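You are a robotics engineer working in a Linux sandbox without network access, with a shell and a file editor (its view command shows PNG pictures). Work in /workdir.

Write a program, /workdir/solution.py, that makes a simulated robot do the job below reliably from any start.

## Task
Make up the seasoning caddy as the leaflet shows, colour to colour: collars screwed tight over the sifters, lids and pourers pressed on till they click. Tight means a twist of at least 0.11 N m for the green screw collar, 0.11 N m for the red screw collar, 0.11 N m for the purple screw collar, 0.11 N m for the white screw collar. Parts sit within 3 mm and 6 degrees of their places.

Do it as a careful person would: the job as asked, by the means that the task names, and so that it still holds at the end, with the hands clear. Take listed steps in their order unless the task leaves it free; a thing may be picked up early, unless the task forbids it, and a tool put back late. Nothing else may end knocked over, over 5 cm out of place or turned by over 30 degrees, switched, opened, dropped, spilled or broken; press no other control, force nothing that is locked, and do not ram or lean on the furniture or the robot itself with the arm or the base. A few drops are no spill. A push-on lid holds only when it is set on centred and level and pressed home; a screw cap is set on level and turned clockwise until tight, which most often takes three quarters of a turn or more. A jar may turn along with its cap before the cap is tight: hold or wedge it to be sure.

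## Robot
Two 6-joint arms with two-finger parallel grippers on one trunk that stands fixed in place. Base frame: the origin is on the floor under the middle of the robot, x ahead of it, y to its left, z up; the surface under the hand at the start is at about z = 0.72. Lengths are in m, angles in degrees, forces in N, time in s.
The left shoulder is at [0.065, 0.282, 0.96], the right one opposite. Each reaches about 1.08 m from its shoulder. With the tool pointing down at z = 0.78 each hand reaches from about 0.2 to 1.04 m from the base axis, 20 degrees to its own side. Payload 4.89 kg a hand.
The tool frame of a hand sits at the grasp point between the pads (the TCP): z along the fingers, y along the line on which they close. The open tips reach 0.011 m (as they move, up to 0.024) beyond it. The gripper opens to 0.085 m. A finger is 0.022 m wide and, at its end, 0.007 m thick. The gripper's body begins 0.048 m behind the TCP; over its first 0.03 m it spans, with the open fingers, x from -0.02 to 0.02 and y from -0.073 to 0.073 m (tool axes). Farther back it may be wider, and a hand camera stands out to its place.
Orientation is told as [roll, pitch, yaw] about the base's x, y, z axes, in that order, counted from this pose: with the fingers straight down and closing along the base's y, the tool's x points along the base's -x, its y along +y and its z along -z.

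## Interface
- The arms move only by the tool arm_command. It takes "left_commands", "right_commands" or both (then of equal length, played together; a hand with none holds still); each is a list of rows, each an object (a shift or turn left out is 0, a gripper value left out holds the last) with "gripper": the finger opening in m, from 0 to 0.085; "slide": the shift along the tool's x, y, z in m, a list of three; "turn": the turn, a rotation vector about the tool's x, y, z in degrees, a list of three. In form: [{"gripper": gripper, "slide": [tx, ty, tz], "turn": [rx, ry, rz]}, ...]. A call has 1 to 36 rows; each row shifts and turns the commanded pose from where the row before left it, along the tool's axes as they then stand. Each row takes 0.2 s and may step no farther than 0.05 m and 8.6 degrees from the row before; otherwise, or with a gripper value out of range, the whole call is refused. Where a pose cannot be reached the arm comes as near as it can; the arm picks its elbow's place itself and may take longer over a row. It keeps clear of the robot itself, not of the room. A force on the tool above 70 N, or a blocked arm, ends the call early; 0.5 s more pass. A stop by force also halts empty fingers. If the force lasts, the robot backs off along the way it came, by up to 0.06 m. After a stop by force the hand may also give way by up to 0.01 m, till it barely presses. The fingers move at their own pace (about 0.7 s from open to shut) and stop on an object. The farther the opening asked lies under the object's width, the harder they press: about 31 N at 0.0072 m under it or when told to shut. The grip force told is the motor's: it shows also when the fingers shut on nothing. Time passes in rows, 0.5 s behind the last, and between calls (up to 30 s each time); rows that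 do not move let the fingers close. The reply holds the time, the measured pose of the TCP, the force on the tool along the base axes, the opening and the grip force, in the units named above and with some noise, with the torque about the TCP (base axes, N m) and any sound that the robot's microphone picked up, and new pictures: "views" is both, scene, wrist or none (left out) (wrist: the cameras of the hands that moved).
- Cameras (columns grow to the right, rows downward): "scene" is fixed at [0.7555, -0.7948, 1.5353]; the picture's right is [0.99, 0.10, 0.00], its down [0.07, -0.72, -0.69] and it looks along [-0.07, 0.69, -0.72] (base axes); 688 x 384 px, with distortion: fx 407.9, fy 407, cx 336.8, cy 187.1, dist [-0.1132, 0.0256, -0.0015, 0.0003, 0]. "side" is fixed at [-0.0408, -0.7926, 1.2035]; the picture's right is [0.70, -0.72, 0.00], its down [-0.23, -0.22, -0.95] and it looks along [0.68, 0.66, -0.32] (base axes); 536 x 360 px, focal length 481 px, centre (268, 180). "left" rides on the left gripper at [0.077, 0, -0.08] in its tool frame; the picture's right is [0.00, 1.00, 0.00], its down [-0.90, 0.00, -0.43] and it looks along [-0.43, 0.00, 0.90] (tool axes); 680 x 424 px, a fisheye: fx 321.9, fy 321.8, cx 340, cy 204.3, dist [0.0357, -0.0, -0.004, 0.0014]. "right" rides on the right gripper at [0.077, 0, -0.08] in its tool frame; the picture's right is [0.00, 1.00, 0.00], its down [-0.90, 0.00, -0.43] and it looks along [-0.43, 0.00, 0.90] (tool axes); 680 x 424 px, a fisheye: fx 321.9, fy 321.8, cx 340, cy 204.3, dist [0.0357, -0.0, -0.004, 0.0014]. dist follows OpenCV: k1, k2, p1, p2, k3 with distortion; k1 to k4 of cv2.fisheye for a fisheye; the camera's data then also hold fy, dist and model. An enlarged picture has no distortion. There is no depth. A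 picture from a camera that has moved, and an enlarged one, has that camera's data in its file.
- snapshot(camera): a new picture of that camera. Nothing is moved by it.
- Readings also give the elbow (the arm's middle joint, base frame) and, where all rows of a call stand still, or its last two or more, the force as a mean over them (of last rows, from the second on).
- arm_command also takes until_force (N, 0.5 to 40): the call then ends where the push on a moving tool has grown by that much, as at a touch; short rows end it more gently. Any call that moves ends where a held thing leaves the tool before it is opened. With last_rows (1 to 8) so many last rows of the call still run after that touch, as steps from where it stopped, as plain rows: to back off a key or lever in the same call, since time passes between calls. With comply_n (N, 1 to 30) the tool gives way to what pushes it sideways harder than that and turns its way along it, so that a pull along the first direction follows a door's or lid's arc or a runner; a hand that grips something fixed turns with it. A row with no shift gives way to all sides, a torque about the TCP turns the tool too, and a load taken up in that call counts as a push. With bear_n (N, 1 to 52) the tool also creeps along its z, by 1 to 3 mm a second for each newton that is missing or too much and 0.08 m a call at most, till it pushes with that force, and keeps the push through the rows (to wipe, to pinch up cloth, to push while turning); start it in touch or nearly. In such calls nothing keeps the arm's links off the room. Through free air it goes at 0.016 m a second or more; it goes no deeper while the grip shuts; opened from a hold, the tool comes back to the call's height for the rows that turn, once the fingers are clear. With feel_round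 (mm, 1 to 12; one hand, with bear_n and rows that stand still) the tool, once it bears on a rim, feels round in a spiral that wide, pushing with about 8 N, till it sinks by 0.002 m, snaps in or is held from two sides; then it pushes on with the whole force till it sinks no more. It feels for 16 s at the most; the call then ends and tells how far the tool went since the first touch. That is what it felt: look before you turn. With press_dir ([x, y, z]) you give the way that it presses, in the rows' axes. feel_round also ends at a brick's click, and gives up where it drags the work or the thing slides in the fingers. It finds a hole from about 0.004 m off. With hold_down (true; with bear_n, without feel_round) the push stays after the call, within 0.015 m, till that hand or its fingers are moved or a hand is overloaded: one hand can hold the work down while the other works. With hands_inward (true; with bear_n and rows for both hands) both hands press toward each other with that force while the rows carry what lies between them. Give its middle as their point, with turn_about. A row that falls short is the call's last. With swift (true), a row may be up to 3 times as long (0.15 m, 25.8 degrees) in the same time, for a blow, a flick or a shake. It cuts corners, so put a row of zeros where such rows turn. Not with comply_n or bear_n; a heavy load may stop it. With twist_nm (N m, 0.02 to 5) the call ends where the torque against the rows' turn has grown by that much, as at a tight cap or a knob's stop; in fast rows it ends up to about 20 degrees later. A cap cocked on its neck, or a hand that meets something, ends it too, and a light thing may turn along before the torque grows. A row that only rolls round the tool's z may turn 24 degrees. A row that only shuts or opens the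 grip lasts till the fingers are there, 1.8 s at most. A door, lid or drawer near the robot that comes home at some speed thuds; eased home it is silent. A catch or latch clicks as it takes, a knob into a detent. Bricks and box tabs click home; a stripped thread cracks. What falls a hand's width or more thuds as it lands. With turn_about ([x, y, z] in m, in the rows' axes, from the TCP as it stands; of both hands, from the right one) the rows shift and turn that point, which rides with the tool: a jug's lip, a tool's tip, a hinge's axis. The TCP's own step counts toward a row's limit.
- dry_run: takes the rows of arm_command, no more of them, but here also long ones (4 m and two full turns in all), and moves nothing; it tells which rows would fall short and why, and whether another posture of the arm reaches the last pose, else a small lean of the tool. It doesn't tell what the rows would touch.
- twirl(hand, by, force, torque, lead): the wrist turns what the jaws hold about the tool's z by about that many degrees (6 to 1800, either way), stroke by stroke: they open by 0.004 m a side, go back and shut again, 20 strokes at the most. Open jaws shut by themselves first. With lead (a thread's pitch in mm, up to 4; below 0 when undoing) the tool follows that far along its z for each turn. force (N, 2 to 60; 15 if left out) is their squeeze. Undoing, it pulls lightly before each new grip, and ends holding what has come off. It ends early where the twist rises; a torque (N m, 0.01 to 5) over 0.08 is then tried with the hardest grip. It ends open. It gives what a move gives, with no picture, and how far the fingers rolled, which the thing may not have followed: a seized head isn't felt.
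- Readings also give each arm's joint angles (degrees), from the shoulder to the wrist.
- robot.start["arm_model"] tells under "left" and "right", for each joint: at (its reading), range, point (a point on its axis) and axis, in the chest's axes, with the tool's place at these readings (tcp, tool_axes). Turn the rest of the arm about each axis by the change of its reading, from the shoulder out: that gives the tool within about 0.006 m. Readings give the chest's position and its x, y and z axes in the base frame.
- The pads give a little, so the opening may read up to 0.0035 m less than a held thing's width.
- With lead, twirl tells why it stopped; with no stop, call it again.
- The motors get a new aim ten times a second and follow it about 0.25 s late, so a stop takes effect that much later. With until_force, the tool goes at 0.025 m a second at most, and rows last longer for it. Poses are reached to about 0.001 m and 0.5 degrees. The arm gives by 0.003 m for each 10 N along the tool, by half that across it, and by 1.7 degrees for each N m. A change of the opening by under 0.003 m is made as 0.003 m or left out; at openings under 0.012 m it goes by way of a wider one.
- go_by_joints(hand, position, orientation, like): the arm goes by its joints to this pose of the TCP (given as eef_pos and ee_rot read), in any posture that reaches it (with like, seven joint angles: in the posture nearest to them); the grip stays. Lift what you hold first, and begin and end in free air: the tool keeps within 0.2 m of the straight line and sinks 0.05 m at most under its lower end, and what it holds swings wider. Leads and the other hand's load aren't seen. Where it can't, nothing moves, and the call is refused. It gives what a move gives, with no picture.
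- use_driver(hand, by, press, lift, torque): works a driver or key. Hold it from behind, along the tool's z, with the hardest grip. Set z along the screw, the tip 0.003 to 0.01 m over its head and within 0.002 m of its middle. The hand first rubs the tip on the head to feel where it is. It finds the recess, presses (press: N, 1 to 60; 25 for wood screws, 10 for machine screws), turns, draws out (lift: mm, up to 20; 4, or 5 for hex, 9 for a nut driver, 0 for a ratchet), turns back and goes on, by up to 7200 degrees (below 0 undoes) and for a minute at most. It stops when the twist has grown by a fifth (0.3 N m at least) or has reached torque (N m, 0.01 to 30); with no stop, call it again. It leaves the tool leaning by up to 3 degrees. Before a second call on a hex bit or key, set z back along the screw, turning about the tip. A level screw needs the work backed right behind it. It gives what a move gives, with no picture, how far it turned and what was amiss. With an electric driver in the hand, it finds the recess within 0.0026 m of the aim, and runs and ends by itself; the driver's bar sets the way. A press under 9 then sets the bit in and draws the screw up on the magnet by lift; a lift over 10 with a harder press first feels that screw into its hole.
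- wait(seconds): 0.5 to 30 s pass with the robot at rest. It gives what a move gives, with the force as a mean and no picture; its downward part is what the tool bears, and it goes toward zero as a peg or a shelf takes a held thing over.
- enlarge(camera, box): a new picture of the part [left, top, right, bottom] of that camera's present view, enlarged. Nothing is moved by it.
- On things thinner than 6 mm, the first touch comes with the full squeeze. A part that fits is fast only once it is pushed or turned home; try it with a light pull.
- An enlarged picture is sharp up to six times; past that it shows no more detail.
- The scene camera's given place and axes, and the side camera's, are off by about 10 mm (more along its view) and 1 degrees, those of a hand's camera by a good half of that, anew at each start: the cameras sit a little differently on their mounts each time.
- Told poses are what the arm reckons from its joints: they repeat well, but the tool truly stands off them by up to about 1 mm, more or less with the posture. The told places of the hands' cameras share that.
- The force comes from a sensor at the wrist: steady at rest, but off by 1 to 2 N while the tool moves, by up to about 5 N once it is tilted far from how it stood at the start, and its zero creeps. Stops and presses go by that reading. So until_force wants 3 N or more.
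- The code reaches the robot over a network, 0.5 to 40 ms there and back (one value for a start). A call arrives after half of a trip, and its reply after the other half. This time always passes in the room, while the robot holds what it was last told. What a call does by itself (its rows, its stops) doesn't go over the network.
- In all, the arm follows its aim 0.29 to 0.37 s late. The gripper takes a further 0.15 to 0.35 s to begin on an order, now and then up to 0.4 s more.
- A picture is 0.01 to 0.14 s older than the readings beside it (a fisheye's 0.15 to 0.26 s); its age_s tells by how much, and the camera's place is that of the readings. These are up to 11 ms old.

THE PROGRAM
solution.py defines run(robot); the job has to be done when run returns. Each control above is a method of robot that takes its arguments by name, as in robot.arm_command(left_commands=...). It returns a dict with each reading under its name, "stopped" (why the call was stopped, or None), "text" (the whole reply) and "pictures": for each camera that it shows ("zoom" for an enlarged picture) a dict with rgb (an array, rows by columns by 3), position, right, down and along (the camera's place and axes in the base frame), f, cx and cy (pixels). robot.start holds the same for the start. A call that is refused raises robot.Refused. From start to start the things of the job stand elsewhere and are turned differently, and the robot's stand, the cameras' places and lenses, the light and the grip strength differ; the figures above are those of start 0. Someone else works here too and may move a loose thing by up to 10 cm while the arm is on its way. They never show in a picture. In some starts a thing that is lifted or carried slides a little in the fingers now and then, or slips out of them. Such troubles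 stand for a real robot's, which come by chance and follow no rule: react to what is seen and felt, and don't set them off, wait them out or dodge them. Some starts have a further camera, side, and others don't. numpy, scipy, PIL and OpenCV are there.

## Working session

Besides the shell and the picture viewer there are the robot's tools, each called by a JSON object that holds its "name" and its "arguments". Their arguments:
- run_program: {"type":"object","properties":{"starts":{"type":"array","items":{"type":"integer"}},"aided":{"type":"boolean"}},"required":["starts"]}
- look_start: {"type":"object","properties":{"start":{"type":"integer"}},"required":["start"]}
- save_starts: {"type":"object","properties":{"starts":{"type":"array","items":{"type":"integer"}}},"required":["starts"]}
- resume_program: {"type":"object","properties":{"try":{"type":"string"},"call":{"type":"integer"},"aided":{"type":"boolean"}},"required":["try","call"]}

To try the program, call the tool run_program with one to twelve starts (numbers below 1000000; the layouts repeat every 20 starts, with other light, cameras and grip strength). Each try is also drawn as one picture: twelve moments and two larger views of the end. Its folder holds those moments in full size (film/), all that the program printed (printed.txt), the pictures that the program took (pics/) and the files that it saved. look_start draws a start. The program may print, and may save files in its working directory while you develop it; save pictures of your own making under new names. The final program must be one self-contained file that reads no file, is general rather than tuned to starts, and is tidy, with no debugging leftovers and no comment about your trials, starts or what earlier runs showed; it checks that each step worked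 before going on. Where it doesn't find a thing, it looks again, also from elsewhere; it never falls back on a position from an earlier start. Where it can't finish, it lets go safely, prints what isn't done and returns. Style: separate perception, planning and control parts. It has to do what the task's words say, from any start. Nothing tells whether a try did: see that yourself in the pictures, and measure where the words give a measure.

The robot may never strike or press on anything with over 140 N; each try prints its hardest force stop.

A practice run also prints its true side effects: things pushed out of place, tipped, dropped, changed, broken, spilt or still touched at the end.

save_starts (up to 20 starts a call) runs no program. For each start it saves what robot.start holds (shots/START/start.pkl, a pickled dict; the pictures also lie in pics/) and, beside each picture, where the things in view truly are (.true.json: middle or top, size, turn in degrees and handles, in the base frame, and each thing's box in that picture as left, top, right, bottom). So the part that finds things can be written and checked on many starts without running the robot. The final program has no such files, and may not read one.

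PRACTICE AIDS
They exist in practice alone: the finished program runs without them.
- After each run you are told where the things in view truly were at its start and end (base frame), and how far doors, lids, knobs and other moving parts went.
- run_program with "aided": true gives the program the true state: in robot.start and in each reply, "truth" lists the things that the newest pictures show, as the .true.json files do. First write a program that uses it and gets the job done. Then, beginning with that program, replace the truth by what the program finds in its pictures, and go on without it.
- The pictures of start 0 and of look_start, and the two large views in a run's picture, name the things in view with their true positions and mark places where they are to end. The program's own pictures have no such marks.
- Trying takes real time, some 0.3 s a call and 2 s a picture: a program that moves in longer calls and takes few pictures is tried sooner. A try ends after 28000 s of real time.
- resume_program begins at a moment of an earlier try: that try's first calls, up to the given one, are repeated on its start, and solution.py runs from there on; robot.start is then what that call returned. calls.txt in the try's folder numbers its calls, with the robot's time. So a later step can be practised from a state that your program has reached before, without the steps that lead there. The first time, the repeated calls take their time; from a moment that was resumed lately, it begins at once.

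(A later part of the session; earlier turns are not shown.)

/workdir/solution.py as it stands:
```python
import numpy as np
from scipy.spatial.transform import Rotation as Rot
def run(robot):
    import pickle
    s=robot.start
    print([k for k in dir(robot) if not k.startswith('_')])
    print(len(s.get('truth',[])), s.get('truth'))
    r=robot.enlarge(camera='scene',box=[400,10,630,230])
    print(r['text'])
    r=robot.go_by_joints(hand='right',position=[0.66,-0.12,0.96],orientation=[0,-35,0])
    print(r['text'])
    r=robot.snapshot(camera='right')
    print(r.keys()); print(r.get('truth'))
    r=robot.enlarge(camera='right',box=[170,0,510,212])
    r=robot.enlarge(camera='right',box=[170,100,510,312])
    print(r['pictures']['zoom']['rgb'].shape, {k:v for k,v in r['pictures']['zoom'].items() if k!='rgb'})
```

{"name": "run_program", "arguments": {"starts": [1], "aided": true}}

```text
start 1: the program ran to its end; ended at 2 s after 5 calls; force stops 0; side effects: none; picture: runs/002_start1/film.png
truly, at the start (base frame, m): oak caddy middle [0.665, -0.1, 0.739], turned -90.0 degrees; oregano jar middle [0.509, -0.171, 0.763], turned -132.0 degrees; steel sifter middle [0.729, 0.093, 0.725], turned -150.0 degrees; chilli jar middle [0.631, -0.427, 0.763], turned 154.0 degrees; steel sifter middle [0.791, 0.102, 0.725], turned -91.0 degrees; garlic jar middle [0.742, -0.393, 0.763], turned 24.0 degrees; steel sifter middle [0.4, 0.161, 0.725], turned 86.0 degrees; parmesan jar middle [0.487, -0.046, 0.763], turned 34.0 degrees; steel sifter middle [0.803, 0.039, 0.725], turned 78.0 degrees; oil cruet middle [0.438, -0.296, 0.783], turned -63.0 degrees; vinegar cruet middle [0.818, -0.302, 0.783], turned -52.0 degrees; green screw collar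 middle [0.737, 0.219, 0.731], turned 100.0 degrees; green shaker lid middle [0.639, 0.196, 0.725], turned -162.0 degrees; red screw collar middle [0.544, 0.112, 0.731], turned -89.0 degrees; red shaker lid middle [0.474, 0.042, 0.725], turned -47.0 degrees; purple screw collar middle [0.826, -0.158, 0.731], turned 92.0 degrees
truly, at the end (base frame, m): oak caddy middle [0.665, -0.1, 0.739], turned -90.0 degrees; oregano jar middle [0.509, -0.171, 0.763], turned -132.0 degrees; steel sifter middle [0.729, 0.093, 0.725], turned -150.0 degrees; chilli jar middle [0.631, -0.427, 0.763], turned 154.0 degrees; steel sifter middle [0.791, 0.102, 0.725], turned -91.0 degrees; garlic jar middle [0.742, -0.393, 0.763], turned 24.0 degrees; steel sifter middle [0.4, 0.161, 0.725], turned 86.0 degrees; parmesan jar middle [0.487, -0.046, 0.763], turned 34.0 degrees; steel sifter middle [0.803, 0.039, 0.725], turned 78.0 degrees; oil cruet middle [0.438, -0.296, 0.783], turned -63.0 degrees; vinegar cruet middle [0.818, -0.302, 0.783], turned -52.0 degrees; green screw collar middle [0.737, 0.219, 0.731], turned 100.0 degrees; green shaker lid middle [0.639, 0.196, 0.725], turned -162.0 degrees; red screw collar middle [0.544, 0.112, 0.731], turned -89.0 degrees; red shaker lid middle [0.474, 0.042, 0.725], turned -47.0 degrees; purple screw collar middle [0.826, -0.158, 0.731], turned 92.0 degrees
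 0.038], 'yaw': -90.0, 'tilt': 0, 'foot_top_z': [0.72, 0.758]}, {'name': 'oregano jar', 'centre': [0.509, -0.171, 0.763], 'size': [0.048, 0.048, 0.086], 'yaw': -132.0, 'tilt': 0, 'foot_top_z': [0.72, 0.806]}, {'name': 'steel sifter', 'centre': [0.729, 0.093, 0.725], 'size': [0.038, 0.038, 0.011], 'yaw': -150.0, 'tilt': 0, 'foot_top_z': [0.72, 0.731]}, {'name': 'chilli jar', 'centre': [0.631, -0.427, 0.763], 'size': [0.048, 0.048, 0.086], 'yaw': 154.0, 'tilt': 0, 'foot_top_z': [0.72, 0.806]}, {'name': 'steel sifter', 'centre': [0.791, 0.102, 0.725], 'size': [0.038, 0.038, 0.011], 'yaw': -91.0, 'tilt': 0, 'foot_top_z': [0.72, 0.731]}, {'name': 'garlic jar', 'centre': [0.742, -0.393, 0.763], 'size': [0.048, 0.048, 0.086], 'yaw': 24.0, 'tilt': 0, 'foot_top_z': [0.72, 0.806]}, {'name': 'steel sifter', 'centre': [0.4, 0.161, 0.725], 'size': [0.038, 0.038, 0.011], 'yaw': 86.0, 'tilt': 0, 'foot_top_z': [0.72, 0.731]}, {'name': 'parmesan jar', 'centre': [0.487, -0.046, 0.763], 'size': [0.048, 0.048, 0.086], 'yaw': 34.0, 'tilt': 0, 'foot_top_z': [0.72, 0.806]}, {'name': 'steel sifter', 'centre': [0.803, 0.039, 0.725], 'size': [0.038, 0.038, 0.011], 'yaw': 78.0, 'tilt': 0, 'foot_top_z': [0.72, 0.731]}, {'name': 'oil cruet', 'centre': [0.438, -0.296, 0.783], 'size': [0.048, 0.048, 0.126], 'yaw': -63.0, 'tilt': 0, 'foot_top_z': [0.72, 0.846]}, {'name': 'vinegar cruet', 'centre': [0.818, -0.302, 0.783], 'size': [0.048, 0.048, 0.126], 'yaw': -52.0, 'tilt': 0, 'foot_top_z': [0.72, 0.846]}, {'name': 'green screw collar', 'centre': [0.737, 0.219, 0.731], 'size': [0.047, 0.047, 0.022], 'yaw': 100.0, 'tilt': 0, 'foot_top_z': [0.72, 0.742]}, {'name': 'green shaker lid', 'centre': [0.639, 0.196, 0.725], 'size': [0.043, 0.043, 0.011], 'yaw': -162.0, 'tilt': 0, 'foot_top_z': [0.72, 0.731]}, {'name':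 'red screw collar', 'centre': [0.544, 0.112, 0.731], 'size': [0.047, 0.047, 0.022], 'yaw': -89.0, 'tilt': 0, 'foot_top_z': [0.72, 0.742]}, {'name': 'red shaker lid', 'centre': [0.474, 0.042, 0.725], 'size': [0.043, 0.043, 0.011], 'yaw': -47.0, 'tilt': 0, 'foot_top_z': [0.72, 0.731]}, {'name': 'purple screw collar', 'centre': [0.826, -0.158, 0.731], 'size': [0.047, 0.047, 0.022], 'yaw': 92.0, 'tilt': 0, 'foot_top_z': [0.72, 0.742]}]
(680, 680, 3) {'position': array([ 0.5527, -0.1206,  0.9815]), 'right': array([7.e-04, 1.e+00, 1.e-03]), 'down': array([ 0.4919, -0.0013,  0.8706]), 'along': array([ 8.706e-01, -1.000e-04, -4.919e-01]), 'f': 567.5, 'cx': 339.9, 'cy': 336.2, 'age_s': 0.206}
```

```bash
cd /workdir; ls runs/002_start1 runs/002_start1/pics; cat runs/002_start1/calls.txt; cut -c1-400 runs/002_start1/printed.txt | head -70; python3 -c "
import cv2,glob,numpy as np
fs=sorted(glob.glob('runs/002_start1/pics/*.png'));print(fs)
"
```

```text
runs/002_start1:
calls.txt
film
film.png
pics
printed.txt
solution.py

runs/002_start1/pics:
000_left.json
000_left.png
000_right.json
000_right.png
000_scene.json
000_scene.png
000_side.json
000_side.png
001_zoom.json
001_zoom.png
003_right.json
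003_right.png
004_zoom.json
004_zoom.png
005_zoom.json
005_zoom.png
1 0.1 s enlarge
2 2.1 s go_by_joints
3 2.1 s snapshot
4 2.1 s enlarge
5 2.2 s enlarge
['Refused', 'start']
16 [{'name': 'oak caddy', 'centre': [0.665, -0.1, 0.739], 'size': [0.262, 0.178, 0.038], 'yaw': -90.0, 'tilt': 0, 'foot_top_z': [0.72, 0.758]}, {'name': 'oregano jar', 'centre': [0.509, -0.171, 0.763], 'size': [0.048, 0.048, 0.086], 'yaw': -132.0, 'tilt': 0, 'foot_top_z': [0.72, 0.806]}, {'name': 'steel sifter', 'centre': [0.729, 0.093, 0.725], 'size': [0.038, 0.038, 0.011], 'yaw': -150.0, 'tilt':
1.65 times; it has an f, cx and cy of its own
time_s: 2.1
left_eef_pos: [0.6239, 0.2191, 1.0403]
left_ee_rot: [0.0, 0.0, 0.0]
left_force: [-0.2, 0.3, -0.2]
left_ft_torque: [-0.04, -0.04, 0.01]
left_gripper_width: 0.0853
left_finger_force: 0.2
left_joint angles: [6.7, 13.9, 0.0, 89.4, 103.3, 90.0, 6.7]
left_elbow: [0.1601, 0.4011, 1.3729]
right_eef_pos: [0.66, -0.1204, 0.9596]
right_ee_rot: [0.0, -35.0, -0.1]
right_force: [1.5, -1.3, 1.1]
right_ft_torque: [0.14, 0.19, 0.11]
right_gripper_width: 0.0853
right_finger_force: 0.1
right_joint angles: [18.9, 20.9, 0.0, 109.5, 164.0, 100.7, 15.7]
right_elbow: [0.201, -0.364, 1.3571]
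chest position: [0.0003, -0.0, 0.9599]
chest axes: [[1.0, 0.0001, 0.0], [-0.0001, 1.0, 0.0], [0.0, 0.0, 1.0]]
dict_keys(['stopped', 'text', 'taken', 'truth', 'pictures'])
[{'name': 'oak caddy', 'centre': [0.665, -0.1, 0.739], 'size': [0.262, 0.178, 0.038], 'yaw': -90.0, 'tilt': 0, 'foot_top_z': [0.72, 0.758]}, {'name': 'oregano jar', 'centre': [0.509, -0.171, 0.763], 'size': [0.048, 0.048, 0.086], 'yaw': -132.0, 'tilt': 0, 'foot_top_z': [0.72, 0.806]}, {'name': 'steel sifter', 'centre': [0.729, 0.093, 0.725], 'size': [0.038, 0.038, 0.011], 'yaw': -150.0, 'tilt': 0,
(680, 680, 3) {'position': array([ 0.5527, -0.1206,  0.9815]), 'right': array([7.e-04, 1.e+00, 1.e-03]), 'down': array([ 0.4919, -0.0013,  0.8706]), 'along': array([ 8.706e-01, -1.000e-04, -4.919e-01]), 'f': 567.5, 'cx': 339.9, 'cy': 336.2, 'age_s': 0.206}
['runs/002_start1/pics/000_left.png', 'runs/002_start1/pics/000_right.png', 'runs/002_start1/pics/000_scene.png', 'runs/002_start1/pics/000_side.png', 'runs/002_start1/pics/001_zoom.png', 'runs/002_start1/pics/003_right.png', 'runs/002_start1/pics/004_zoom.png', 'runs/002_start1/pics/005_zoom.png']
```

```bash
cd /workdir; python3 -c "
import cv2,glob,numpy as np
a=cv2.imread('runs/002_start1/pics/005_zoom.png')[::-1,::-1]
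b=cv2.imread('runs/002_start1/pics/004_zoom.png')[::-1,::-1]
print(a.shape,b.shape)
cv2.imwrite('v/a.png',np.hstack([a,b]))
"
```

```text
(680, 680, 3) (680, 680, 3)
```

View /workdir/v/a.png

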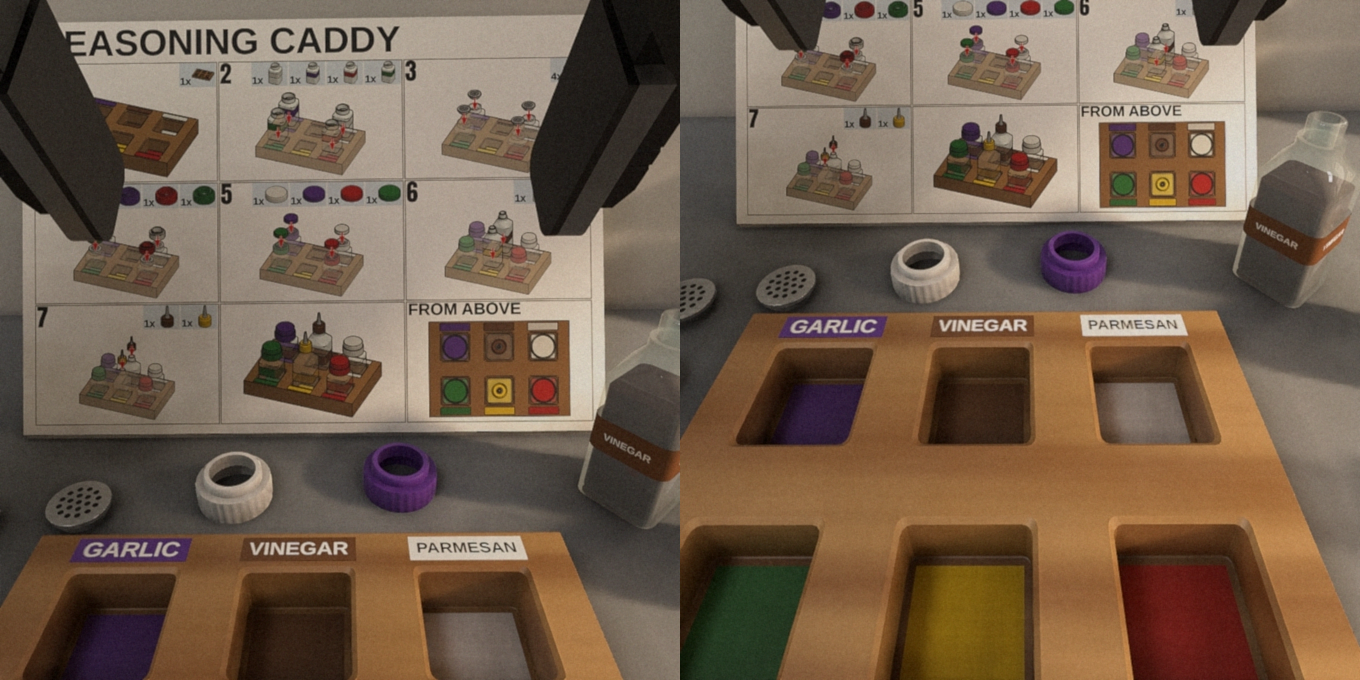

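```bash
cd /workdir; python3 -c "
import json,glob,numpy as np
names={}
for i in range(20):
    T={}
    for f in glob.glob(f'shots/{i}/pics/*.true.json'):
        for t in json.load(open(f))['things']:
            T[(t['name'],tuple(t['centre']))]=t
    c=[t for t in T.values() if 'caddy' in t['name']][0]
    print(i,len(T),c['centre'],c['yaw'],c['foot_top_z'],[ (t['name'],t['tilt']) for t in T.values() if t['tilt']])
    for t in T.values(): names.setdefault(t['name'],[]).append(t['centre']+t['size'])
for n,v in names.items():
    v=np.array(v);print(n,len(v),v.min(0),v.max(0))
"
```

```text
0 16 [0.615, -0.1, 0.739] -90.0 [0.72, 0.758] []
1 16 [0.665, -0.1, 0.739] -90.0 [0.72, 0.758] []
2 16 [0.615, -0.2, 0.739] -90.0 [0.72, 0.758] []
3 16 [0.615, -0.1, 0.739] -90.0 [0.72, 0.758] []
4 16 [0.516, -0.091, 0.739] -88.0 [0.72, 0.758] []
5 16 [0.679, -0.126, 0.739] -85.0 [0.72, 0.758] []
6 16 [0.612, -0.044, 0.739] -89.0 [0.72, 0.758] []
7 16 [0.442, -0.205, 0.739] -21.0 [0.72, 0.758] []
8 16 [0.565, -0.05, 0.739] -90.0 [0.72, 0.758] []
9 16 [0.526, -0.056, 0.739] -87.0 [0.72, 0.758] []
10 16 [0.515, -0.1, 0.739] -90.0 [0.72, 0.758] []
11 16 [0.518, -0.105, 0.739] -92.0 [0.72, 0.758] []
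12 16 [0.615, -0.15, 0.739] -90.0 [0.72, 0.758] []
13 16 [0.665, -0.15, 0.739] -90.0 [0.72, 0.758] []
14 16 [0.486, -0.199, 0.739] -174.0 [0.72, 0.758] []
15 16 [0.615, -0.25, 0.739] -90.0 [0.72, 0.758] []
16 16 [0.515, -0.15, 0.739] -90.0 [0.72, 0.758] []
17 16 [0.515, -0.15, 0.739] -90.0 [0.72, 0.758] []
18 16 [0.565, -0.15, 0.739] -90.0 [0.72, 0.758] []
19 16 [0.565, -0.15, 0.739] -90.0 [0.72, 0.758] []
oak caddy 20 [ 0.442 -0.25   0.739  0.262  0.178  0.038] [ 0.679 -0.044  0.739  0.262  0.178  0.038]
oregano jar 20 [ 0.28  -0.385  0.763  0.048  0.048  0.086] [ 0.761 -0.042  0.763  0.048  0.048  0.086]
steel sifter 80 [ 0.244 -0.218  0.725  0.038  0.038  0.011] [0.934 0.306 0.725 0.038 0.038 0.011]
chilli jar 20 [ 0.334 -0.54   0.763  0.048  0.048  0.086] [ 0.801 -0.172  0.763  0.048  0.048  0.086]
garlic jar 20 [ 0.288 -0.568  0.763  0.048  0.048  0.086] [ 0.825 -0.136  0.763  0.048  0.048  0.086]
parmesan jar 20 [ 0.266 -0.505  0.763  0.048  0.048  0.086] [ 0.769 -0.046  0.763  0.048  0.048  0.086]
oil cruet 20 [ 0.372 -0.517  0.783  0.048  0.048  0.126] [ 0.941 -0.247  0.783  0.048  0.048  0.126]
vinegar cruet 20 [ 0.321 -0.491  0.783  0.048  0.048  0.126] [ 0.879 -0.048  0.783  0.048  0.048  0.126]
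green screw collar 20 [ 0.343 -0.085  0.731  0.047  0.047  0.022] [0.87  0.296 0.731 0.047 0.047 0.022]
green shaker lid 20 [ 0.33  -0.089  0.725  0.043  0.043  0.011] [0.827 0.293 0.725 0.043 0.043 0.011]
red screw collar 20 [0.388 0.017 0.731 0.047 0.047 0.022] [0.622 0.283 0.731 0.047 0.047 0.022]
red shaker lid 20 [ 0.37  -0.137  0.725  0.043  0.043  0.011] [0.863 0.264 0.725 0.043 0.043 0.011]
purple screw collar 20 [ 0.341 -0.334  0.731  0.047  0.047  0.022] [0.953 0.247 0.731 0.047 0.047 0.022]
```

View /workdir/v/scene_12.png

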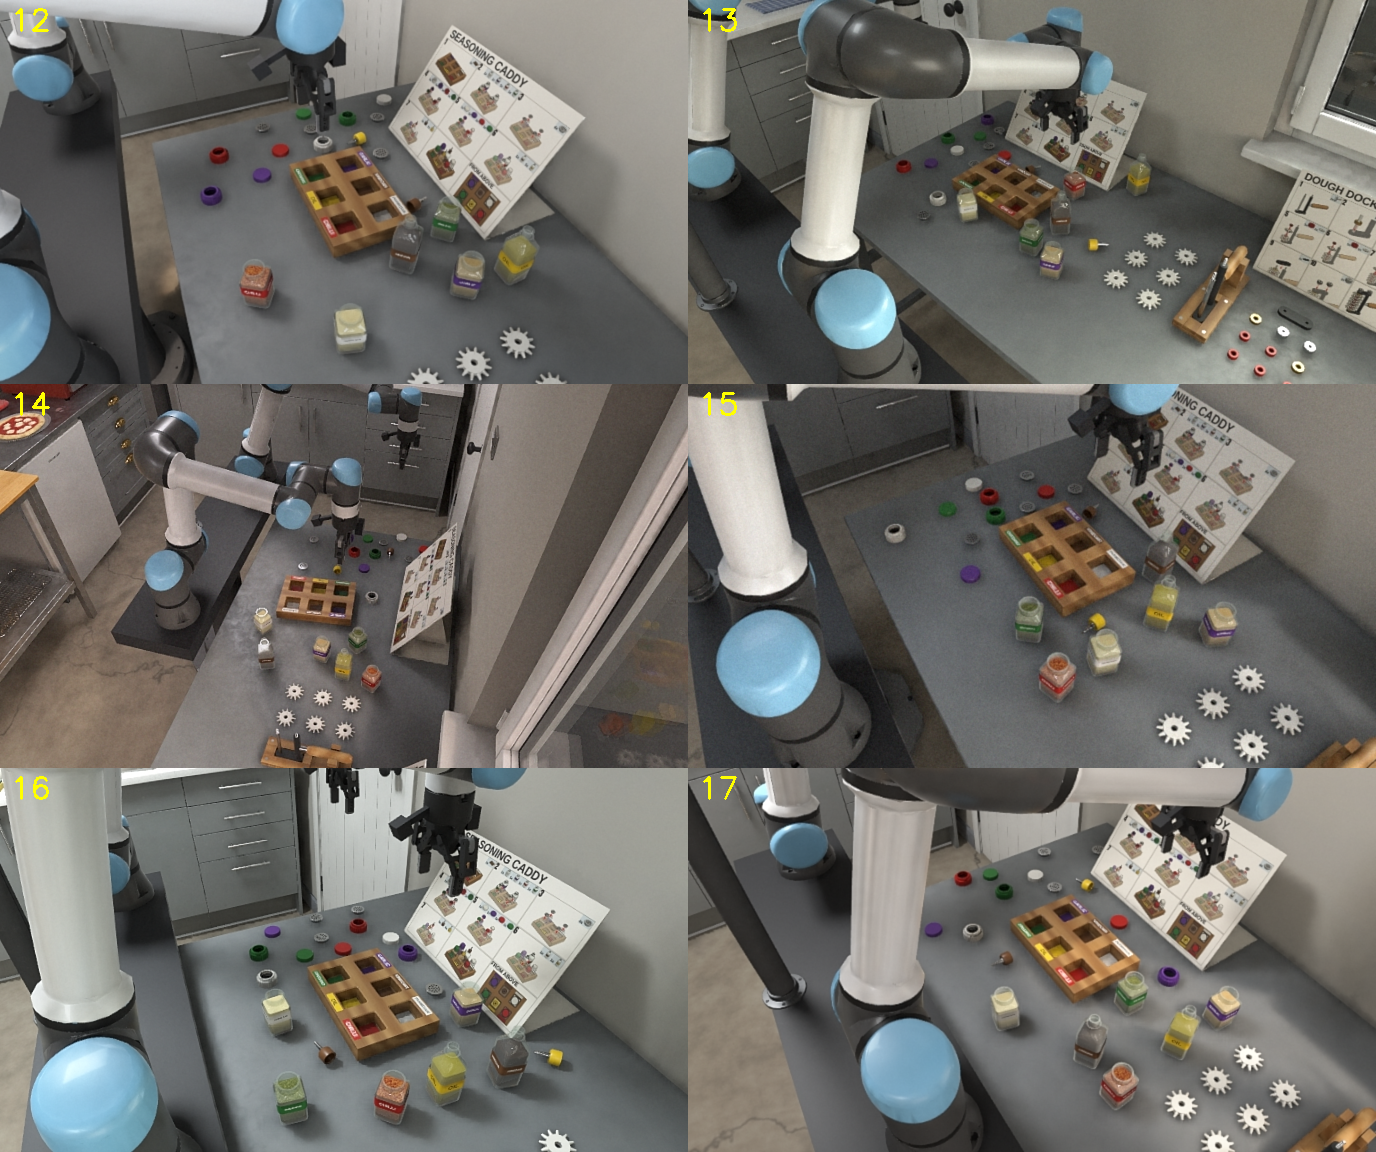

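```bash
mkdir -p /workdir/dev; cd /workdir; cat > dev/xlib.py <<'E'
import numpy as np, cv2, pickle
from scipy.spatial.transform import Rotation as Rot, Slerp
R0=np.diag([-1.,1,-1])
def rpy(r,p,y): return Rot.from_euler('xyz',[r,p,y],degrees=True).as_matrix()@R0
CAM_P=np.array([0.077,0,-0.08])
def project(pic,P):
    P=np.asarray(P,float); d=P-pic['position']
    x,y,z=d@pic['right'],d@pic['down'],d@pic['along']
    if pic.get('model')=='fisheye':
        r=np.hypot(x,y)+1e-12; t=np.arctan2(r,z); k=pic['dist']
        td=t*(1+k[0]*t**2+k[1]*t**4+k[2]*t**6+k[3]*t**8)
        return np.stack([pic['cx']+pic['f']*td*x/r,pic['cy']+pic['fy']*td*y/r],-1)
    return np.stack([pic['cx']+pic['f']*x/z,pic['cy']+pic.get('fy',pic['f'])*y/z],-1)
def ray(pic,uv):
    uv=np.asarray(uv,float)
    x=(uv[...,0]-pic['cx'])/pic['f']; y=(uv[...,1]-pic['cy'])/pic.get('fy',pic['f'])
    if pic.get('model')=='fisheye':
        td=np.hypot(x,y)+1e-12; t=td.copy(); k=pic['dist']
        for _ in range(10): t=td/(1+k[0]*t**2+k[1]*t**4+k[2]*t**6+k[3]*t**8)
        x,y,z=np.sin(t)*x/td,np.sin(t)*y/td,np.cos(t)
    else: z=np.ones_like(x)
    return x[...,None]*pic['right']+y[...,None]*pic['down']+z[...,None]*pic['along']
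def hit(pic,uv,z):
    d=ray(pic,uv); return pic['position']+d*((z-pic['position'][2])/d[...,2])[...,None]
class X:
    def __init__(s,robot):
        s.r=robot; s.last=robot.start; s.log=[]
        s.lens={h:dict(f=321.9,fy=321.8,cx=340.,cy=204.3,dist=[0.0357,0,-0.004,0.0014],model='fisheye') for h in('left','right')}
    def pose(s,h): return np.array(s.last[h+'_eef_pos']),rpy(*s.last[h+'_ee_rot'])
    def cmd(s,h,rows,**k):
        s.last=s.r.arm_command(**{h+'_commands':rows},**k); return s.last
    def rows(s,h,p,R=None,step=0.04,turn=8.,grip=None):
        p0,Ra=s.pose(h); R=Ra if R is None else R; p=np.array(p,float)
        rv=Rot.from_matrix(Ra.T@R).as_rotvec()
        n=int(max(1,np.ceil(np.linalg.norm(p-p0)/step),np.ceil(np.degrees(np.linalg.norm(rv))/turn)))
        out=[]
        for i in range(n):
            Ri=Ra@Rot.from_rotvec(rv*i/n).as_matrix()
            row={'slide':(Ri.T@(p-p0)/n).tolist(),'turn':np.degrees(rv/n).tolist()}
            if grip is not None: row['gripper']=grip
            out.append(row)
        return out
    def move(s,h,p,R=None,step=0.04,turn=8.,grip=None,**k):
        rows=s.rows(h,p,R,step,turn,grip)
        for i in range(0,len(rows),36):
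            s.cmd(h,rows[i:i+36],**k)
            if s.last['stopped']: print('STOPPED',s.last['stopped']); break
        return s.last
    def grip(s,h,w):
        return s.cmd(h,[{'gripper':w}])
    def cam(s,h):
        p,R=s.pose(h)
        return dict(position=p+R@CAM_P,right=R@[0,1,0],down=R@[-0.9026,0,-0.4306],along=R@[-0.4306,0,0.9026],**s.lens[h])
    def keep(s,tag,h,pic):
        s.log.append(dict(tag=tag,hand=h,pic=pic,state={k:v for k,v in s.last.items() if k not in('pictures','arm_model')}))
    def snap(s,h,tag=''):
        r=s.r.snapshot(camera=h); s.keep(tag,h,r['pictures'][h]); return r['pictures'][h]
    def zoom(s,h,P,rad,tag=''):
        c=s.cam(h); u=project(c,P); half=max(20,rad/np.linalg.norm(P-c['position'])*322)
        box=[int(max(0,u[0]-half)),int(max(0,u[1]-half)),int(min(680,u[0]+half)),int(min(424,u[1]+half))]
        r=s.r.enlarge(camera=h,box=box); s.keep(tag,h,r['pictures']['zoom']); return r['pictures']['zoom']
    def show(s,h,tag=''):
        l=s.last; print(tag,'t',l['time_s'],l[h+'_eef_pos'],l[h+'_ee_rot'],'F',l[h+'_force'],'T',l[h+'_ft_torque'],'w',l[h+'_gripper_width'],l[h+'_finger_force'],l['stopped'])
    def say(s):
        print('   ',[t for t in s.last['text'].split('\n') if not t.startswith(('left_','right_','chest','time_s'))])
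    def save(s): pickle.dump(s.log,open('log.pkl','wb'))
E
python3 -c "
import sys;sys.path.insert(0,'dev')
from xlib import *
s=pickle.load(open('shots/1/start.pkl','rb'));p=s['pictures']['right']
print(hit(p,[[246,118],[284,167],[266,130],[284,190]],0.733))
print(hit(p,[[436,305]],0.733))
"

```

```text
[[ 0.50743289 -0.3346482   0.733     ]
 [ 0.57232355 -0.29051776  0.733     ]
 [ 0.52355725 -0.31028397  0.733     ]
 [ 0.60421603 -0.29268816  0.733     ]]
[[ 0.81199736 -0.05848925  0.733     ]]
```

```bash
cd /workdir; cat > dev/e1.py <<'E'
def look(x,h,P,d,pitch,yaw,rad,tag):
    # camera at distance d from P, seeing P 10 degrees above its axis
    R=rpy(0,pitch,yaw); a=np.radians(25.5-10)
    v=R@np.array([-np.sin(a),0,np.cos(a)])
    p=np.array(P)-d*v-R@CAM_P
    x.move(h,p,R); x.show(h,tag); x.zoom(h,np.array(P),rad,tag)
def run(robot):
    x=X(robot)
    x.move('left',[0.5,0.45,1.05],rpy(0,0,0))
    for tag,P,rad in [('ypour',[0.515,-0.322,0.73],0.04),('bpour',[0.585,-0.29,0.73],0.04),('oil',[0.438,-0.296,0.82],0.05),('oreg',[0.509,-0.171,0.79],0.04),('lid',[0.474,0.042,0.73],0.03),('collar',[0.544,0.112,0.735],0.03),('sifter',[0.4,0.161,0.727],0.03)]:
        look(x,'right',P,0.26 if P[2]<0.75 else 0.22,15.5,0,rad,tag+'_top')
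    x.move('right',[0.35,0.1,0.9],rpy(0,0,0))
    for tag,P,rad in [('sifter',[0.4,0.161,0.727],0.03),('collar',[0.544,0.112,0.735],0.03),('lid',[0.474,0.042,0.73],0.03)]:
        look(x,'right',P,0.2,-45,20,rad,tag+'_obl')
    x.move('right',[0.35,-0.1,0.95],rpy(0,-45,0))
    look(x,'right',[0.509,-0.171,0.79],0.2,-55,0,0.05,'oreg_obl')
    x.move('right',[0.35,-0.2,0.92],rpy(0,-55,0))
    look(x,'right',[0.438,-0.296,0.82],0.2,-60,0,0.05,'oil_obl')
    x.save()
E
cat dev/xlib.py dev/e1.py > solution.py
cat > dev/mont.py <<'E'
import sys,pickle,cv2,numpy as np
def mont(ims,cols,size,out,tags=None):
    T=[]
    for i,im in enumerate(ims):
        s=size/max(im.shape[:2]); im=cv2.resize(im,None,fx=s,fy=s,interpolation=cv2.INTER_AREA)
        t=np.zeros((size,size,3),np.uint8); t[:im.shape[0],:im.shape[1]]=im[:size,:size]
        cv2.putText(t,str(tags[i] if tags else i),(4,16),0,0.5,(255,255,0),1); T.append(t)
    while len(T)%cols: T.append(T[0]*0)
    cv2.imwrite(out,np.vstack([np.hstack(T[i:i+cols]) for i in range(0,len(T),cols)])[:,:,::-1])
if __name__=='__main__':
    L=pickle.load(open(sys.argv[1]+'/log.pkl','rb'))
    idx=eval('list(range(len(L)))['+sys.argv[2]+']') if ':' in sys.argv[2] else [int(a) for a in sys.argv[2].split(',')]
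    mont([L[i]['pic']['rgb'] for i in idx],int(sys.argv[3]),int(sys.argv[4]),'v/a.png',[f"{i} {L[i]['tag']}" for i in idx])
E
```

```text
(no output)
```

{"name": "run_program", "arguments": {"starts": [1]}}

```text
start 1: the program ran to its end; ended at 25 s after 28 calls; force stops 0; side effects: none; picture: runs/003_start1/film.png
truly, at the start (base frame, m): oak caddy middle [0.665, -0.1, 0.739], turned -90.0 degrees; oregano jar middle [0.509, -0.171, 0.763], turned -132.0 degrees; steel sifter middle [0.729, 0.093, 0.725], turned -150.0 degrees; chilli jar middle [0.631, -0.427, 0.763], turned 154.0 degrees; steel sifter middle [0.791, 0.102, 0.725], turned -91.0 degrees; garlic jar middle [0.742, -0.393, 0.763], turned 24.0 degrees; steel sifter middle [0.4, 0.161, 0.725], turned 86.0 degrees; parmesan jar middle [0.487, -0.046, 0.763], turned 34.0 degrees; steel sifter middle [0.803, 0.039, 0.725], turned 78.0 degrees; oil cruet middle [0.438, -0.296, 0.783], turned -63.0 degrees; vinegar cruet middle [0.818, -0.302, 0.783], turned -52.0 degrees; green screw collar middle [0.737, 0.219, 0.731], turned 100.0 degrees; green shaker lid middle [0.639, 0.196, 0.725], turned -162.0 degrees; red screw collar middle [0.544, 0.112, 0.731], turned -89.0 degrees; red shaker lid middle [0.474, 0.042, 0.725], turned -47.0 degrees; purple screw collar middle [0.826, -0.158, 0.731], turned 92.0 degrees
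truly, at the end (base frame, m): oak caddy middle [0.665, -0.1, 0.739], turned -90.0 degrees; oregano jar middle [0.509, -0.171, 0.763], turned -132.0 degrees; steel sifter middle [0.729, 0.093, 0.725], turned -150.0 degrees; chilli jar middle [0.631, -0.427, 0.763], turned 154.0 degrees; steel sifter middle [0.791, 0.102, 0.725], turned -91.0 degrees; garlic jar middle [0.742, -0.393, 0.763], turned 24.0 degrees; steel sifter middle [0.4, 0.161, 0.725], turned 86.0 degrees; parmesan jar middle [0.487, -0.046, 0.763], turned 34.0 degrees; steel sifter middle [0.803, 0.039, 0.725], turned 78.0 degrees; oil cruet middle [0.438, -0.296, 0.783], turned -63.0 degrees; vinegar cruet middle [0.818, -0.302, 0.783], turned -52.0 degrees; green screw collar middle [0.737, 0.219, 0.731], turned 100.0 degrees; green shaker lid middle [0.639, 0.196, 0.725], turned -162.0 degrees; red screw collar middle [0.544, 0.112, 0.731], turned -89.0 degrees; red shaker lid middle [0.474, 0.042, 0.725], turned -47.0 degrees; purple screw collar middle [0.826, -0.158, 0.731], turned 92.0 degrees
ypour_top t 3.8 [0.5675, -0.3217, 0.8921] [0.0, 15.5, 0.0] F [-0.4, 0.6, 1.5] T [-0.11, -0.12, 0.04] w 0.0853 0.0 None
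bpour_top t 4.9 [0.638, -0.2902, 0.8927] [-0.1, 15.6, 0.0] F [-0.4, 1.2, 1.5] T [-0.18, -0.09, 0.06] w 0.0853 0.0 None
oil_top t 6.6 [0.4906, -0.2966, 0.9417] [0.0, 15.3, 0.0] F [1.2, 0.5, 1.5] T [-0.08, 0.11, 0.03] w 0.0853 0.1 None
oreg_top t 8.3 [0.5617, -0.1707, 0.9125] [-0.1, 15.5, 0.0] F [0.2, 0.1, 1.0] T [-0.05, -0.03, 0.01] w 0.0853 0.1 None
lid_top t 10.2 [0.5269, 0.0422, 0.8923] [-0.2, 15.5, 0.0] F [0.3, 0.8, 1.1] T [-0.12, 0.0, 0.04] w 0.0853 0.2 None
collar_top t 11.5 [0.597, 0.1116, 0.8987] [0.2, 15.8, 0.1] F [0.3, 0.5, 2.0] T [-0.1, -0.03, 0.04] w 0.0853 0.0 None
sifter_top t 13.1 [0.4527, 0.1622, 0.8886] [0.0, 15.2, 0.0] F [0.1, 0.1, 1.5] T [-0.02, -0.03, 0.01] w 0.0853 0.2 None
sifter_obl t 16.7 [0.3408, 0.1387, 0.8237] [-0.4, -45.0, 20.4] F [1.6, -0.9, 1.7] T [0.02, 0.25, 0.18] w 0.0853 0.0 None
collar_obl t 18.2 [0.4846, 0.0903, 0.8305] [0.0, -45.0, 19.8] F [1.0, -1.8, 0.7] T [0.13, 0.12, 0.23] w 0.0853 0.0 None
lid_obl t 19.5 [0.4145, 0.0208, 0.8264] [-0.1, -45.0, 20.0] F [1.4, -1.2, -0.5] T [0.11, 0.07, 0.19] w 0.0853 0.0 None
oreg_obl t 22.7 [0.4295, -0.1714, 0.874] [0.2, -54.5, -0.3] F [1.9, -1.6, 0.8] T [0.13, 0.19, 0.22] w 0.0853 0.1 None
oil_obl t 24.9 [0.3611, -0.1963, 0.9137] [-0.3, -55.1, 0.5] F [1.8, -2.3, 0.9] T [0.17, 0.19, 0.31] w 0.0853 0.0 None
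```

```bash
cd /workdir; ls runs/003_start1; python3 dev/mont.py runs/003_start1 : 4 450
```

```text
calls.txt
film
film.png
log.pkl
pics
printed.txt
solution.py
```

View /workdir/v/a.png

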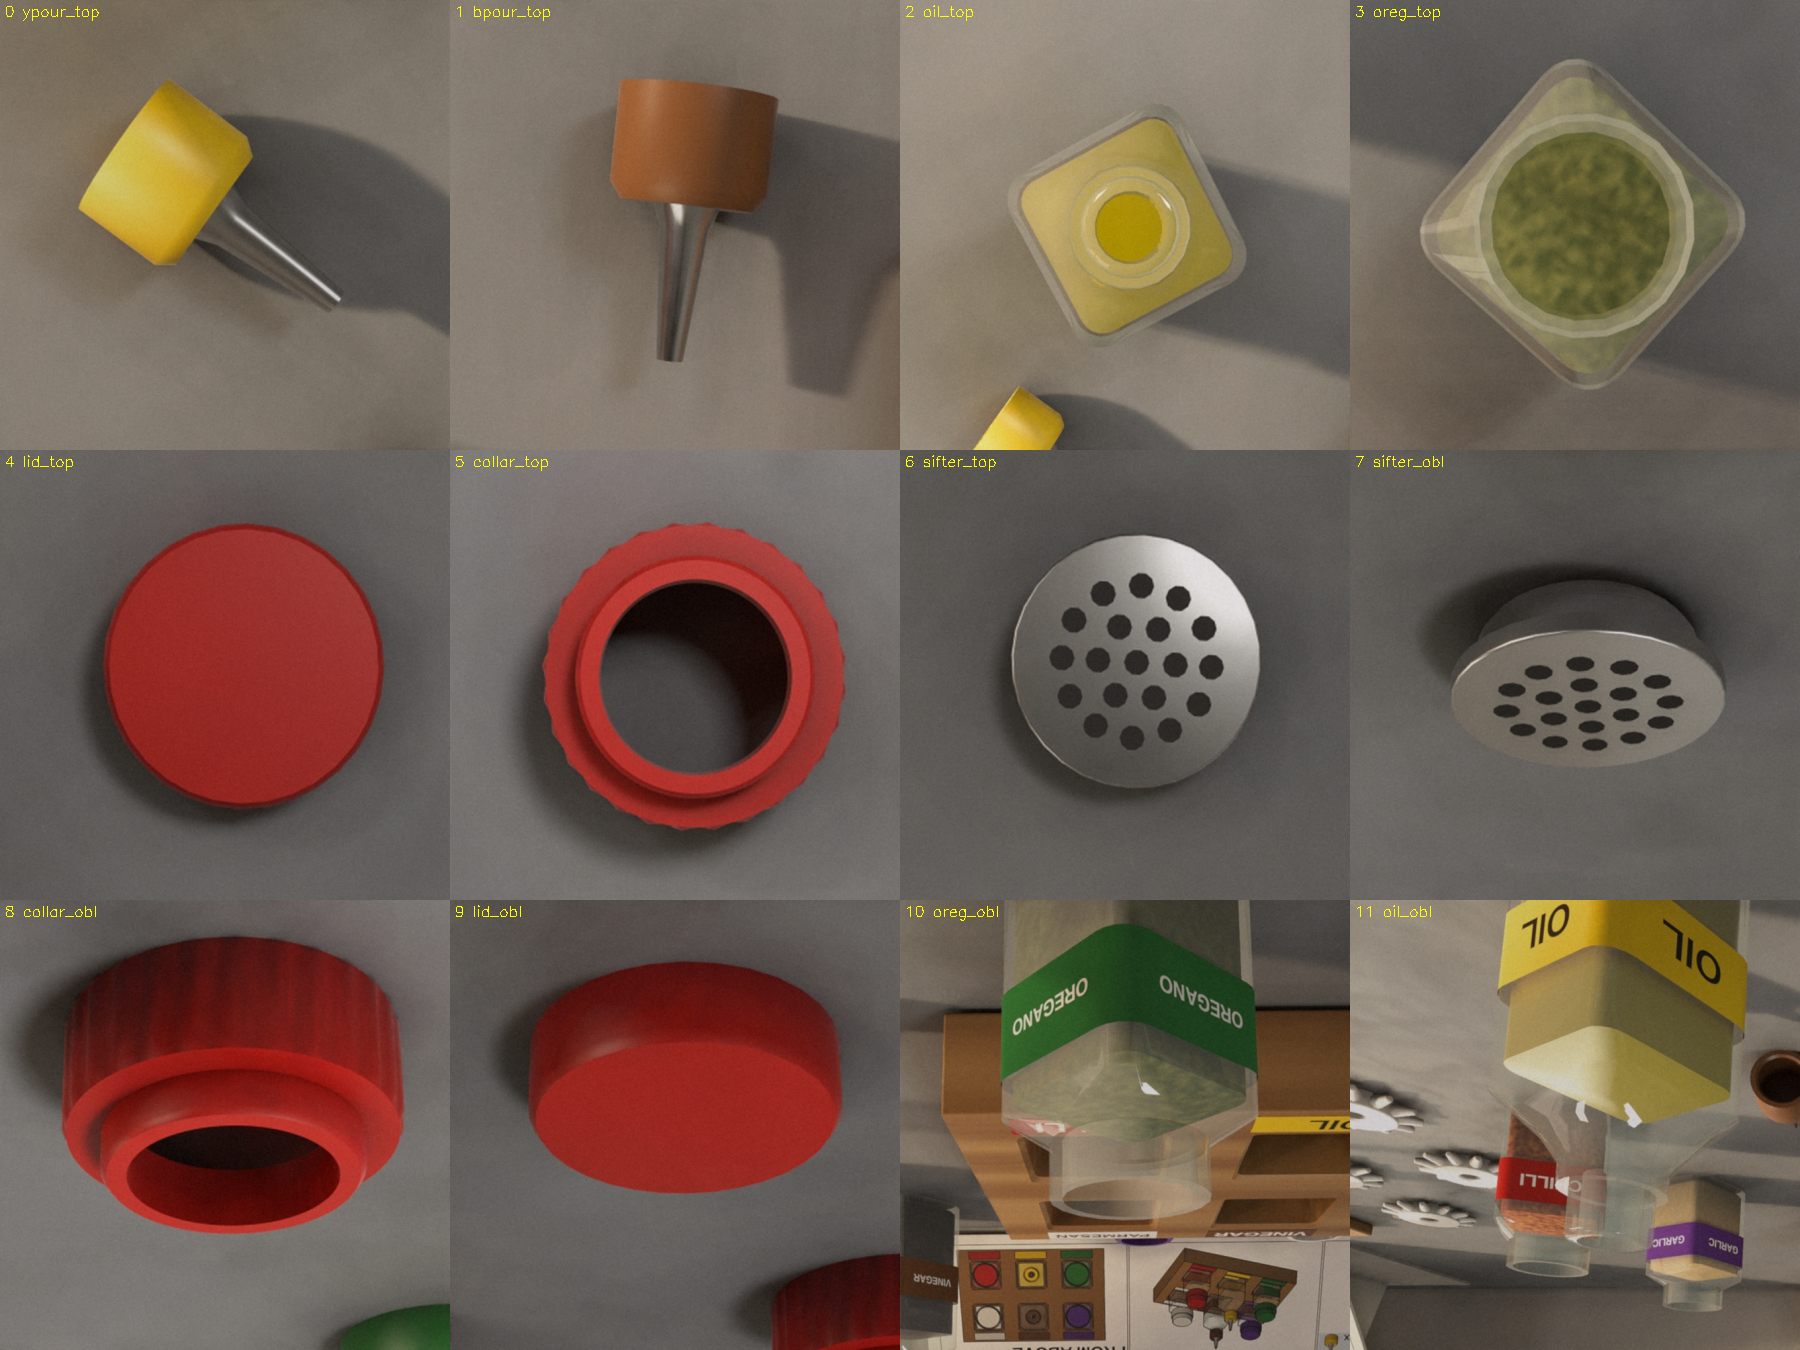

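```bash
cd /workdir; cat > dev/e2.py <<'E'
def look(x,h,P,d,pitch,yaw,rad,tag,off=18):
    R=rpy(0,pitch,yaw); a=np.radians(25.5-off)
    v=R@np.array([-np.sin(a),0,np.cos(a)])
    p=np.array(P)-d*v-R@CAM_P
    x.move(h,p,R); x.cmd(h,[{}]); x.show(h,tag); print(p, x.last[h+'_joint angles']); x.zoom(h,np.array(P),rad,tag)
def run(robot):
    x=X(robot)
    x.move('left',[0.5,0.45,1.05],rpy(0,0,0))
    C=[0.665,-0.1,0.758]
    for pitch,yaw in [(0,0),(0,-90),(0,-150),(0,0),(0,90),(0,150),(20,0),(-20,0)]:
        look(x,'right',C,0.34,pitch,yaw,0.16,f'cal{pitch}_{yaw}')
    x.move('right',[0.5,-0.4,1.05],rpy(0,0,0))
    for pitch,yaw in [(0,0),(0,-90),(0,-150),(0,0),(0,90),(0,150),(20,0),(-20,0)]:
        look(x,'left',C,0.34,pitch,yaw,0.16,f'cal{pitch}_{yaw}')
    x.move('left',[0.55,0.2,1.05],rpy(0,-60,-90))
    x.show('left')
    for yaw,w in [(90,0.085),(90,0.05),(0,0.05)]:
        x.move('right',[0.55,-0.2,1.0],rpy(0,0,yaw),grip=w); x.cmd('right',[{},{},{}]); x.show('right')
        x.zoom('left',np.array([0.55,-0.2,1.07]),0.15,'grip')
    x.snap('left')
    x.save()
E
cat dev/xlib.py dev/e2.py > solution.py
```

```text
(no output)
```

{"name": "run_program", "arguments": {"starts": [1]}}

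```text
start 1: the program ran to its end; ended at 82 s after 61 calls; force stops 0; side effects: none; picture: runs/004_start1/film.png
truly, at the start (base frame, m): oak caddy middle [0.665, -0.1, 0.739], turned -90.0 degrees; oregano jar middle [0.509, -0.171, 0.763], turned -132.0 degrees; steel sifter middle [0.729, 0.093, 0.725], turned -150.0 degrees; chilli jar middle [0.631, -0.427, 0.763], turned 154.0 degrees; steel sifter middle [0.791, 0.102, 0.725], turned -91.0 degrees; garlic jar middle [0.742, -0.393, 0.763], turned 24.0 degrees; steel sifter middle [0.4, 0.161, 0.725], turned 86.0 degrees; parmesan jar middle [0.487, -0.046, 0.763], turned 34.0 degrees; steel sifter middle [0.803, 0.039, 0.725], turned 78.0 degrees; oil cruet middle [0.438, -0.296, 0.783], turned -63.0 degrees; vinegar cruet middle [0.818, -0.302, 0.783], turned -52.0 degrees; green screw collar middle [0.737, 0.219, 0.731], turned 100.0 degrees; green shaker lid middle [0.639, 0.196, 0.725], turned -162.0 degrees; red screw collar middle [0.544, 0.112, 0.731], turned -89.0 degrees; red shaker lid middle [0.474, 0.042, 0.725], turned -47.0 degrees; purple screw collar middle [0.826, -0.158, 0.731], turned 92.0 degrees
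truly, at the end (base frame, m): oak caddy middle [0.665, -0.1, 0.739], turned -90.0 degrees; oregano jar middle [0.509, -0.171, 0.763], turned -132.0 degrees; steel sifter middle [0.729, 0.093, 0.725], turned -150.0 degrees; chilli jar middle [0.631, -0.427, 0.763], turned 154.0 degrees; steel sifter middle [0.791, 0.102, 0.725], turned -91.0 degrees; garlic jar middle [0.742, -0.393, 0.763], turned 24.0 degrees; steel sifter middle [0.4, 0.161, 0.725], turned 86.0 degrees; parmesan jar middle [0.487, -0.046, 0.763], turned 34.0 degrees; steel sifter middle [0.803, 0.039, 0.725], turned 78.0 degrees; oil cruet middle [0.438, -0.296, 0.783], turned -63.0 degrees; vinegar cruet middle [0.818, -0.302, 0.783], turned -52.0 degrees; green screw collar middle [0.737, 0.219, 0.731], turned 100.0 degrees; green shaker lid middle [0.639, 0.196, 0.725], turned -162.0 degrees; red screw collar middle [0.544, 0.112, 0.731], turned -89.0 degrees; red shaker lid middle [0.474, 0.042, 0.725], turned -47.0 degrees; purple screw collar middle [0.826, -0.158, 0.731], turned 92.0 degrees
e
[ 0.6367493  -0.08368945  1.01509125] [18.7, 24.2, 0.0, 79.1, 103.2, 90.0, -131.3]
cal20_0 t 30.1 [0.7823, -0.0998, 0.9876] [0.4, 20.1, 0.2] F [0.2, 0.7, 2.6] T [-0.15, -0.09, 0.04] w 0.0853 0.1 None
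[ 0.78358419 -0.1         0.98842968] [12.7, 65.0, 0.0, 8.9, 54.3, 85.3, 11.8]
cal-20_0 t 33.1 [0.6084, -0.1, 1.0109] [-0.1, -20.1, 0.0] F [1.1, 0.3, 0.9] T [-0.03, 0.15, -0.01] w 0.0853 0.1 None
[ 0.60772341 -0.1         1.01074382] [20.8, 13.6, 0.0, 101.7, 134.1, 97.1, 19.7]
cal0_0 t 40.2 [0.6976, -0.0985, 1.0151] [0.0, 0.0, 0.0] F [-0.6, 0.4, -0.2] T [-0.07, -0.08, 0.0] w 0.0853 0.0 None
[ 0.69762109 -0.1         1.01509125] [29.7, 48.7, 0.0, 38.9, 87.6, 90.0, 29.7]
cal0_-90 t 44.2 [0.6656, -0.1327, 1.0154] [0.0, 0.0, -90.1] F [0.6, 0.6, -0.2] T [-0.08, 0.08, 0.0] w 0.0853 0.1 None
[ 0.665      -0.13262109  1.01509125] [33.0, 48.3, 0.0, 39.5, 87.8, 90.0, -57.1]
cal0_-150 t 47.4 [0.6367, -0.1165, 1.0156] [-0.1, 0.0, -149.7] F [0.1, -0.2, 0.5] T [0.04, 0.02, -0.01] w 0.0853 0.0 None
[ 0.6367493  -0.11631055  1.01509125] [33.1, 42.1, 0.0, 50.4, 92.5, 90.0, -116.6]
cal0_0 t 52.8 [0.6977, -0.1011, 1.0155] [0.0, 0.0, -0.2] F [0.0, 0.5, -0.1] T [-0.09, 0.0, 0.0] w 0.0853 0.1 None
[ 0.69762109 -0.1         1.01509125] [29.9, 49.0, 0.0, 38.2, 87.2, 90.0, 29.7]
cal0_90 t 56.8 [0.6649, -0.067, 1.0158] [0.0, 0.1, 90.0] F [-0.6, 0.0, 0.1] T [0.0, -0.1, 0.0] w 0.0853 0.0 None
[ 0.665      -0.06737891  1.01509125] [28.9, 40.1, 0.0, 54.0, 94.1, 89.9, 118.9]
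cal0_150 t 60.0 [0.6397, -0.0815, 1.0147] [0.0, 0.1, 144.6] F [0.2, 0.0, -0.4] T [0.01, 0.03, 0.0] w 0.0853 0.0 None
[ 0.6367493  -0.08368945  1.01509125] [30.8, 38.4, 0.0, 56.9, 95.4, 90.0, 175.4]
cal20_0 t 64.2 [0.7304, -0.0926, 0.9972] [6.7, 13.9, 53.1] F [0.7, 0.7, 0.5] T [-0.09, 0.07, 0.04] w 0.0853 0.0 None
[ 0.78358419 -0.1         0.98842968] [24.7, 68.0, 0.0, 2.9, 61.2, 77.9, 76.0]
cal-20_0 t 67.4 [0.608, -0.1002, 1.0111] [0.1, -20.1, 0.1] F [-0.1, -0.2, -0.8] T [0.02, -0.04, -0.02] w 0.0853 0.1 None
[ 0.60772341 -0.1         1.01074382] [37.2, 30.3, 0.0, 76.9, 123.4, 102.1, 35.6]
 t 70.7 [0.5499, 0.2, 1.0491] [0.7, -60.3, -90.1] F [-1.2, 0.2, 1.7] T [0.2, -0.12, 0.12] w 0.0853 0.0 None
 t 75.1 [0.5513, -0.2007, 0.9992] [0.2, 0.2, 89.5] F [0.3, 0.2, 0.8] T [-0.04, 0.04, 0.0] w 0.0853 0.0 None
 t 77.9 [0.5495, -0.1996, 1.0004] [-0.1, -0.3, 90.1] F [0.3, -0.5, 1.0] T [0.07, 0.05, -0.02] w 0.0505 0.0 None
 t 82.3 [0.5499, -0.1998, 1.0004] [-0.1, 0.0, 0.3] F [0.3, -0.4, 0.6] T [0.05, 0.02, 0.0] w 0.0505 0.0 None
```

```bash
cd /workdir; python3 dev/mont.py runs/004_start1 0,1,7,12,16,17,18,19 4 450
```

```text
(no output)
```

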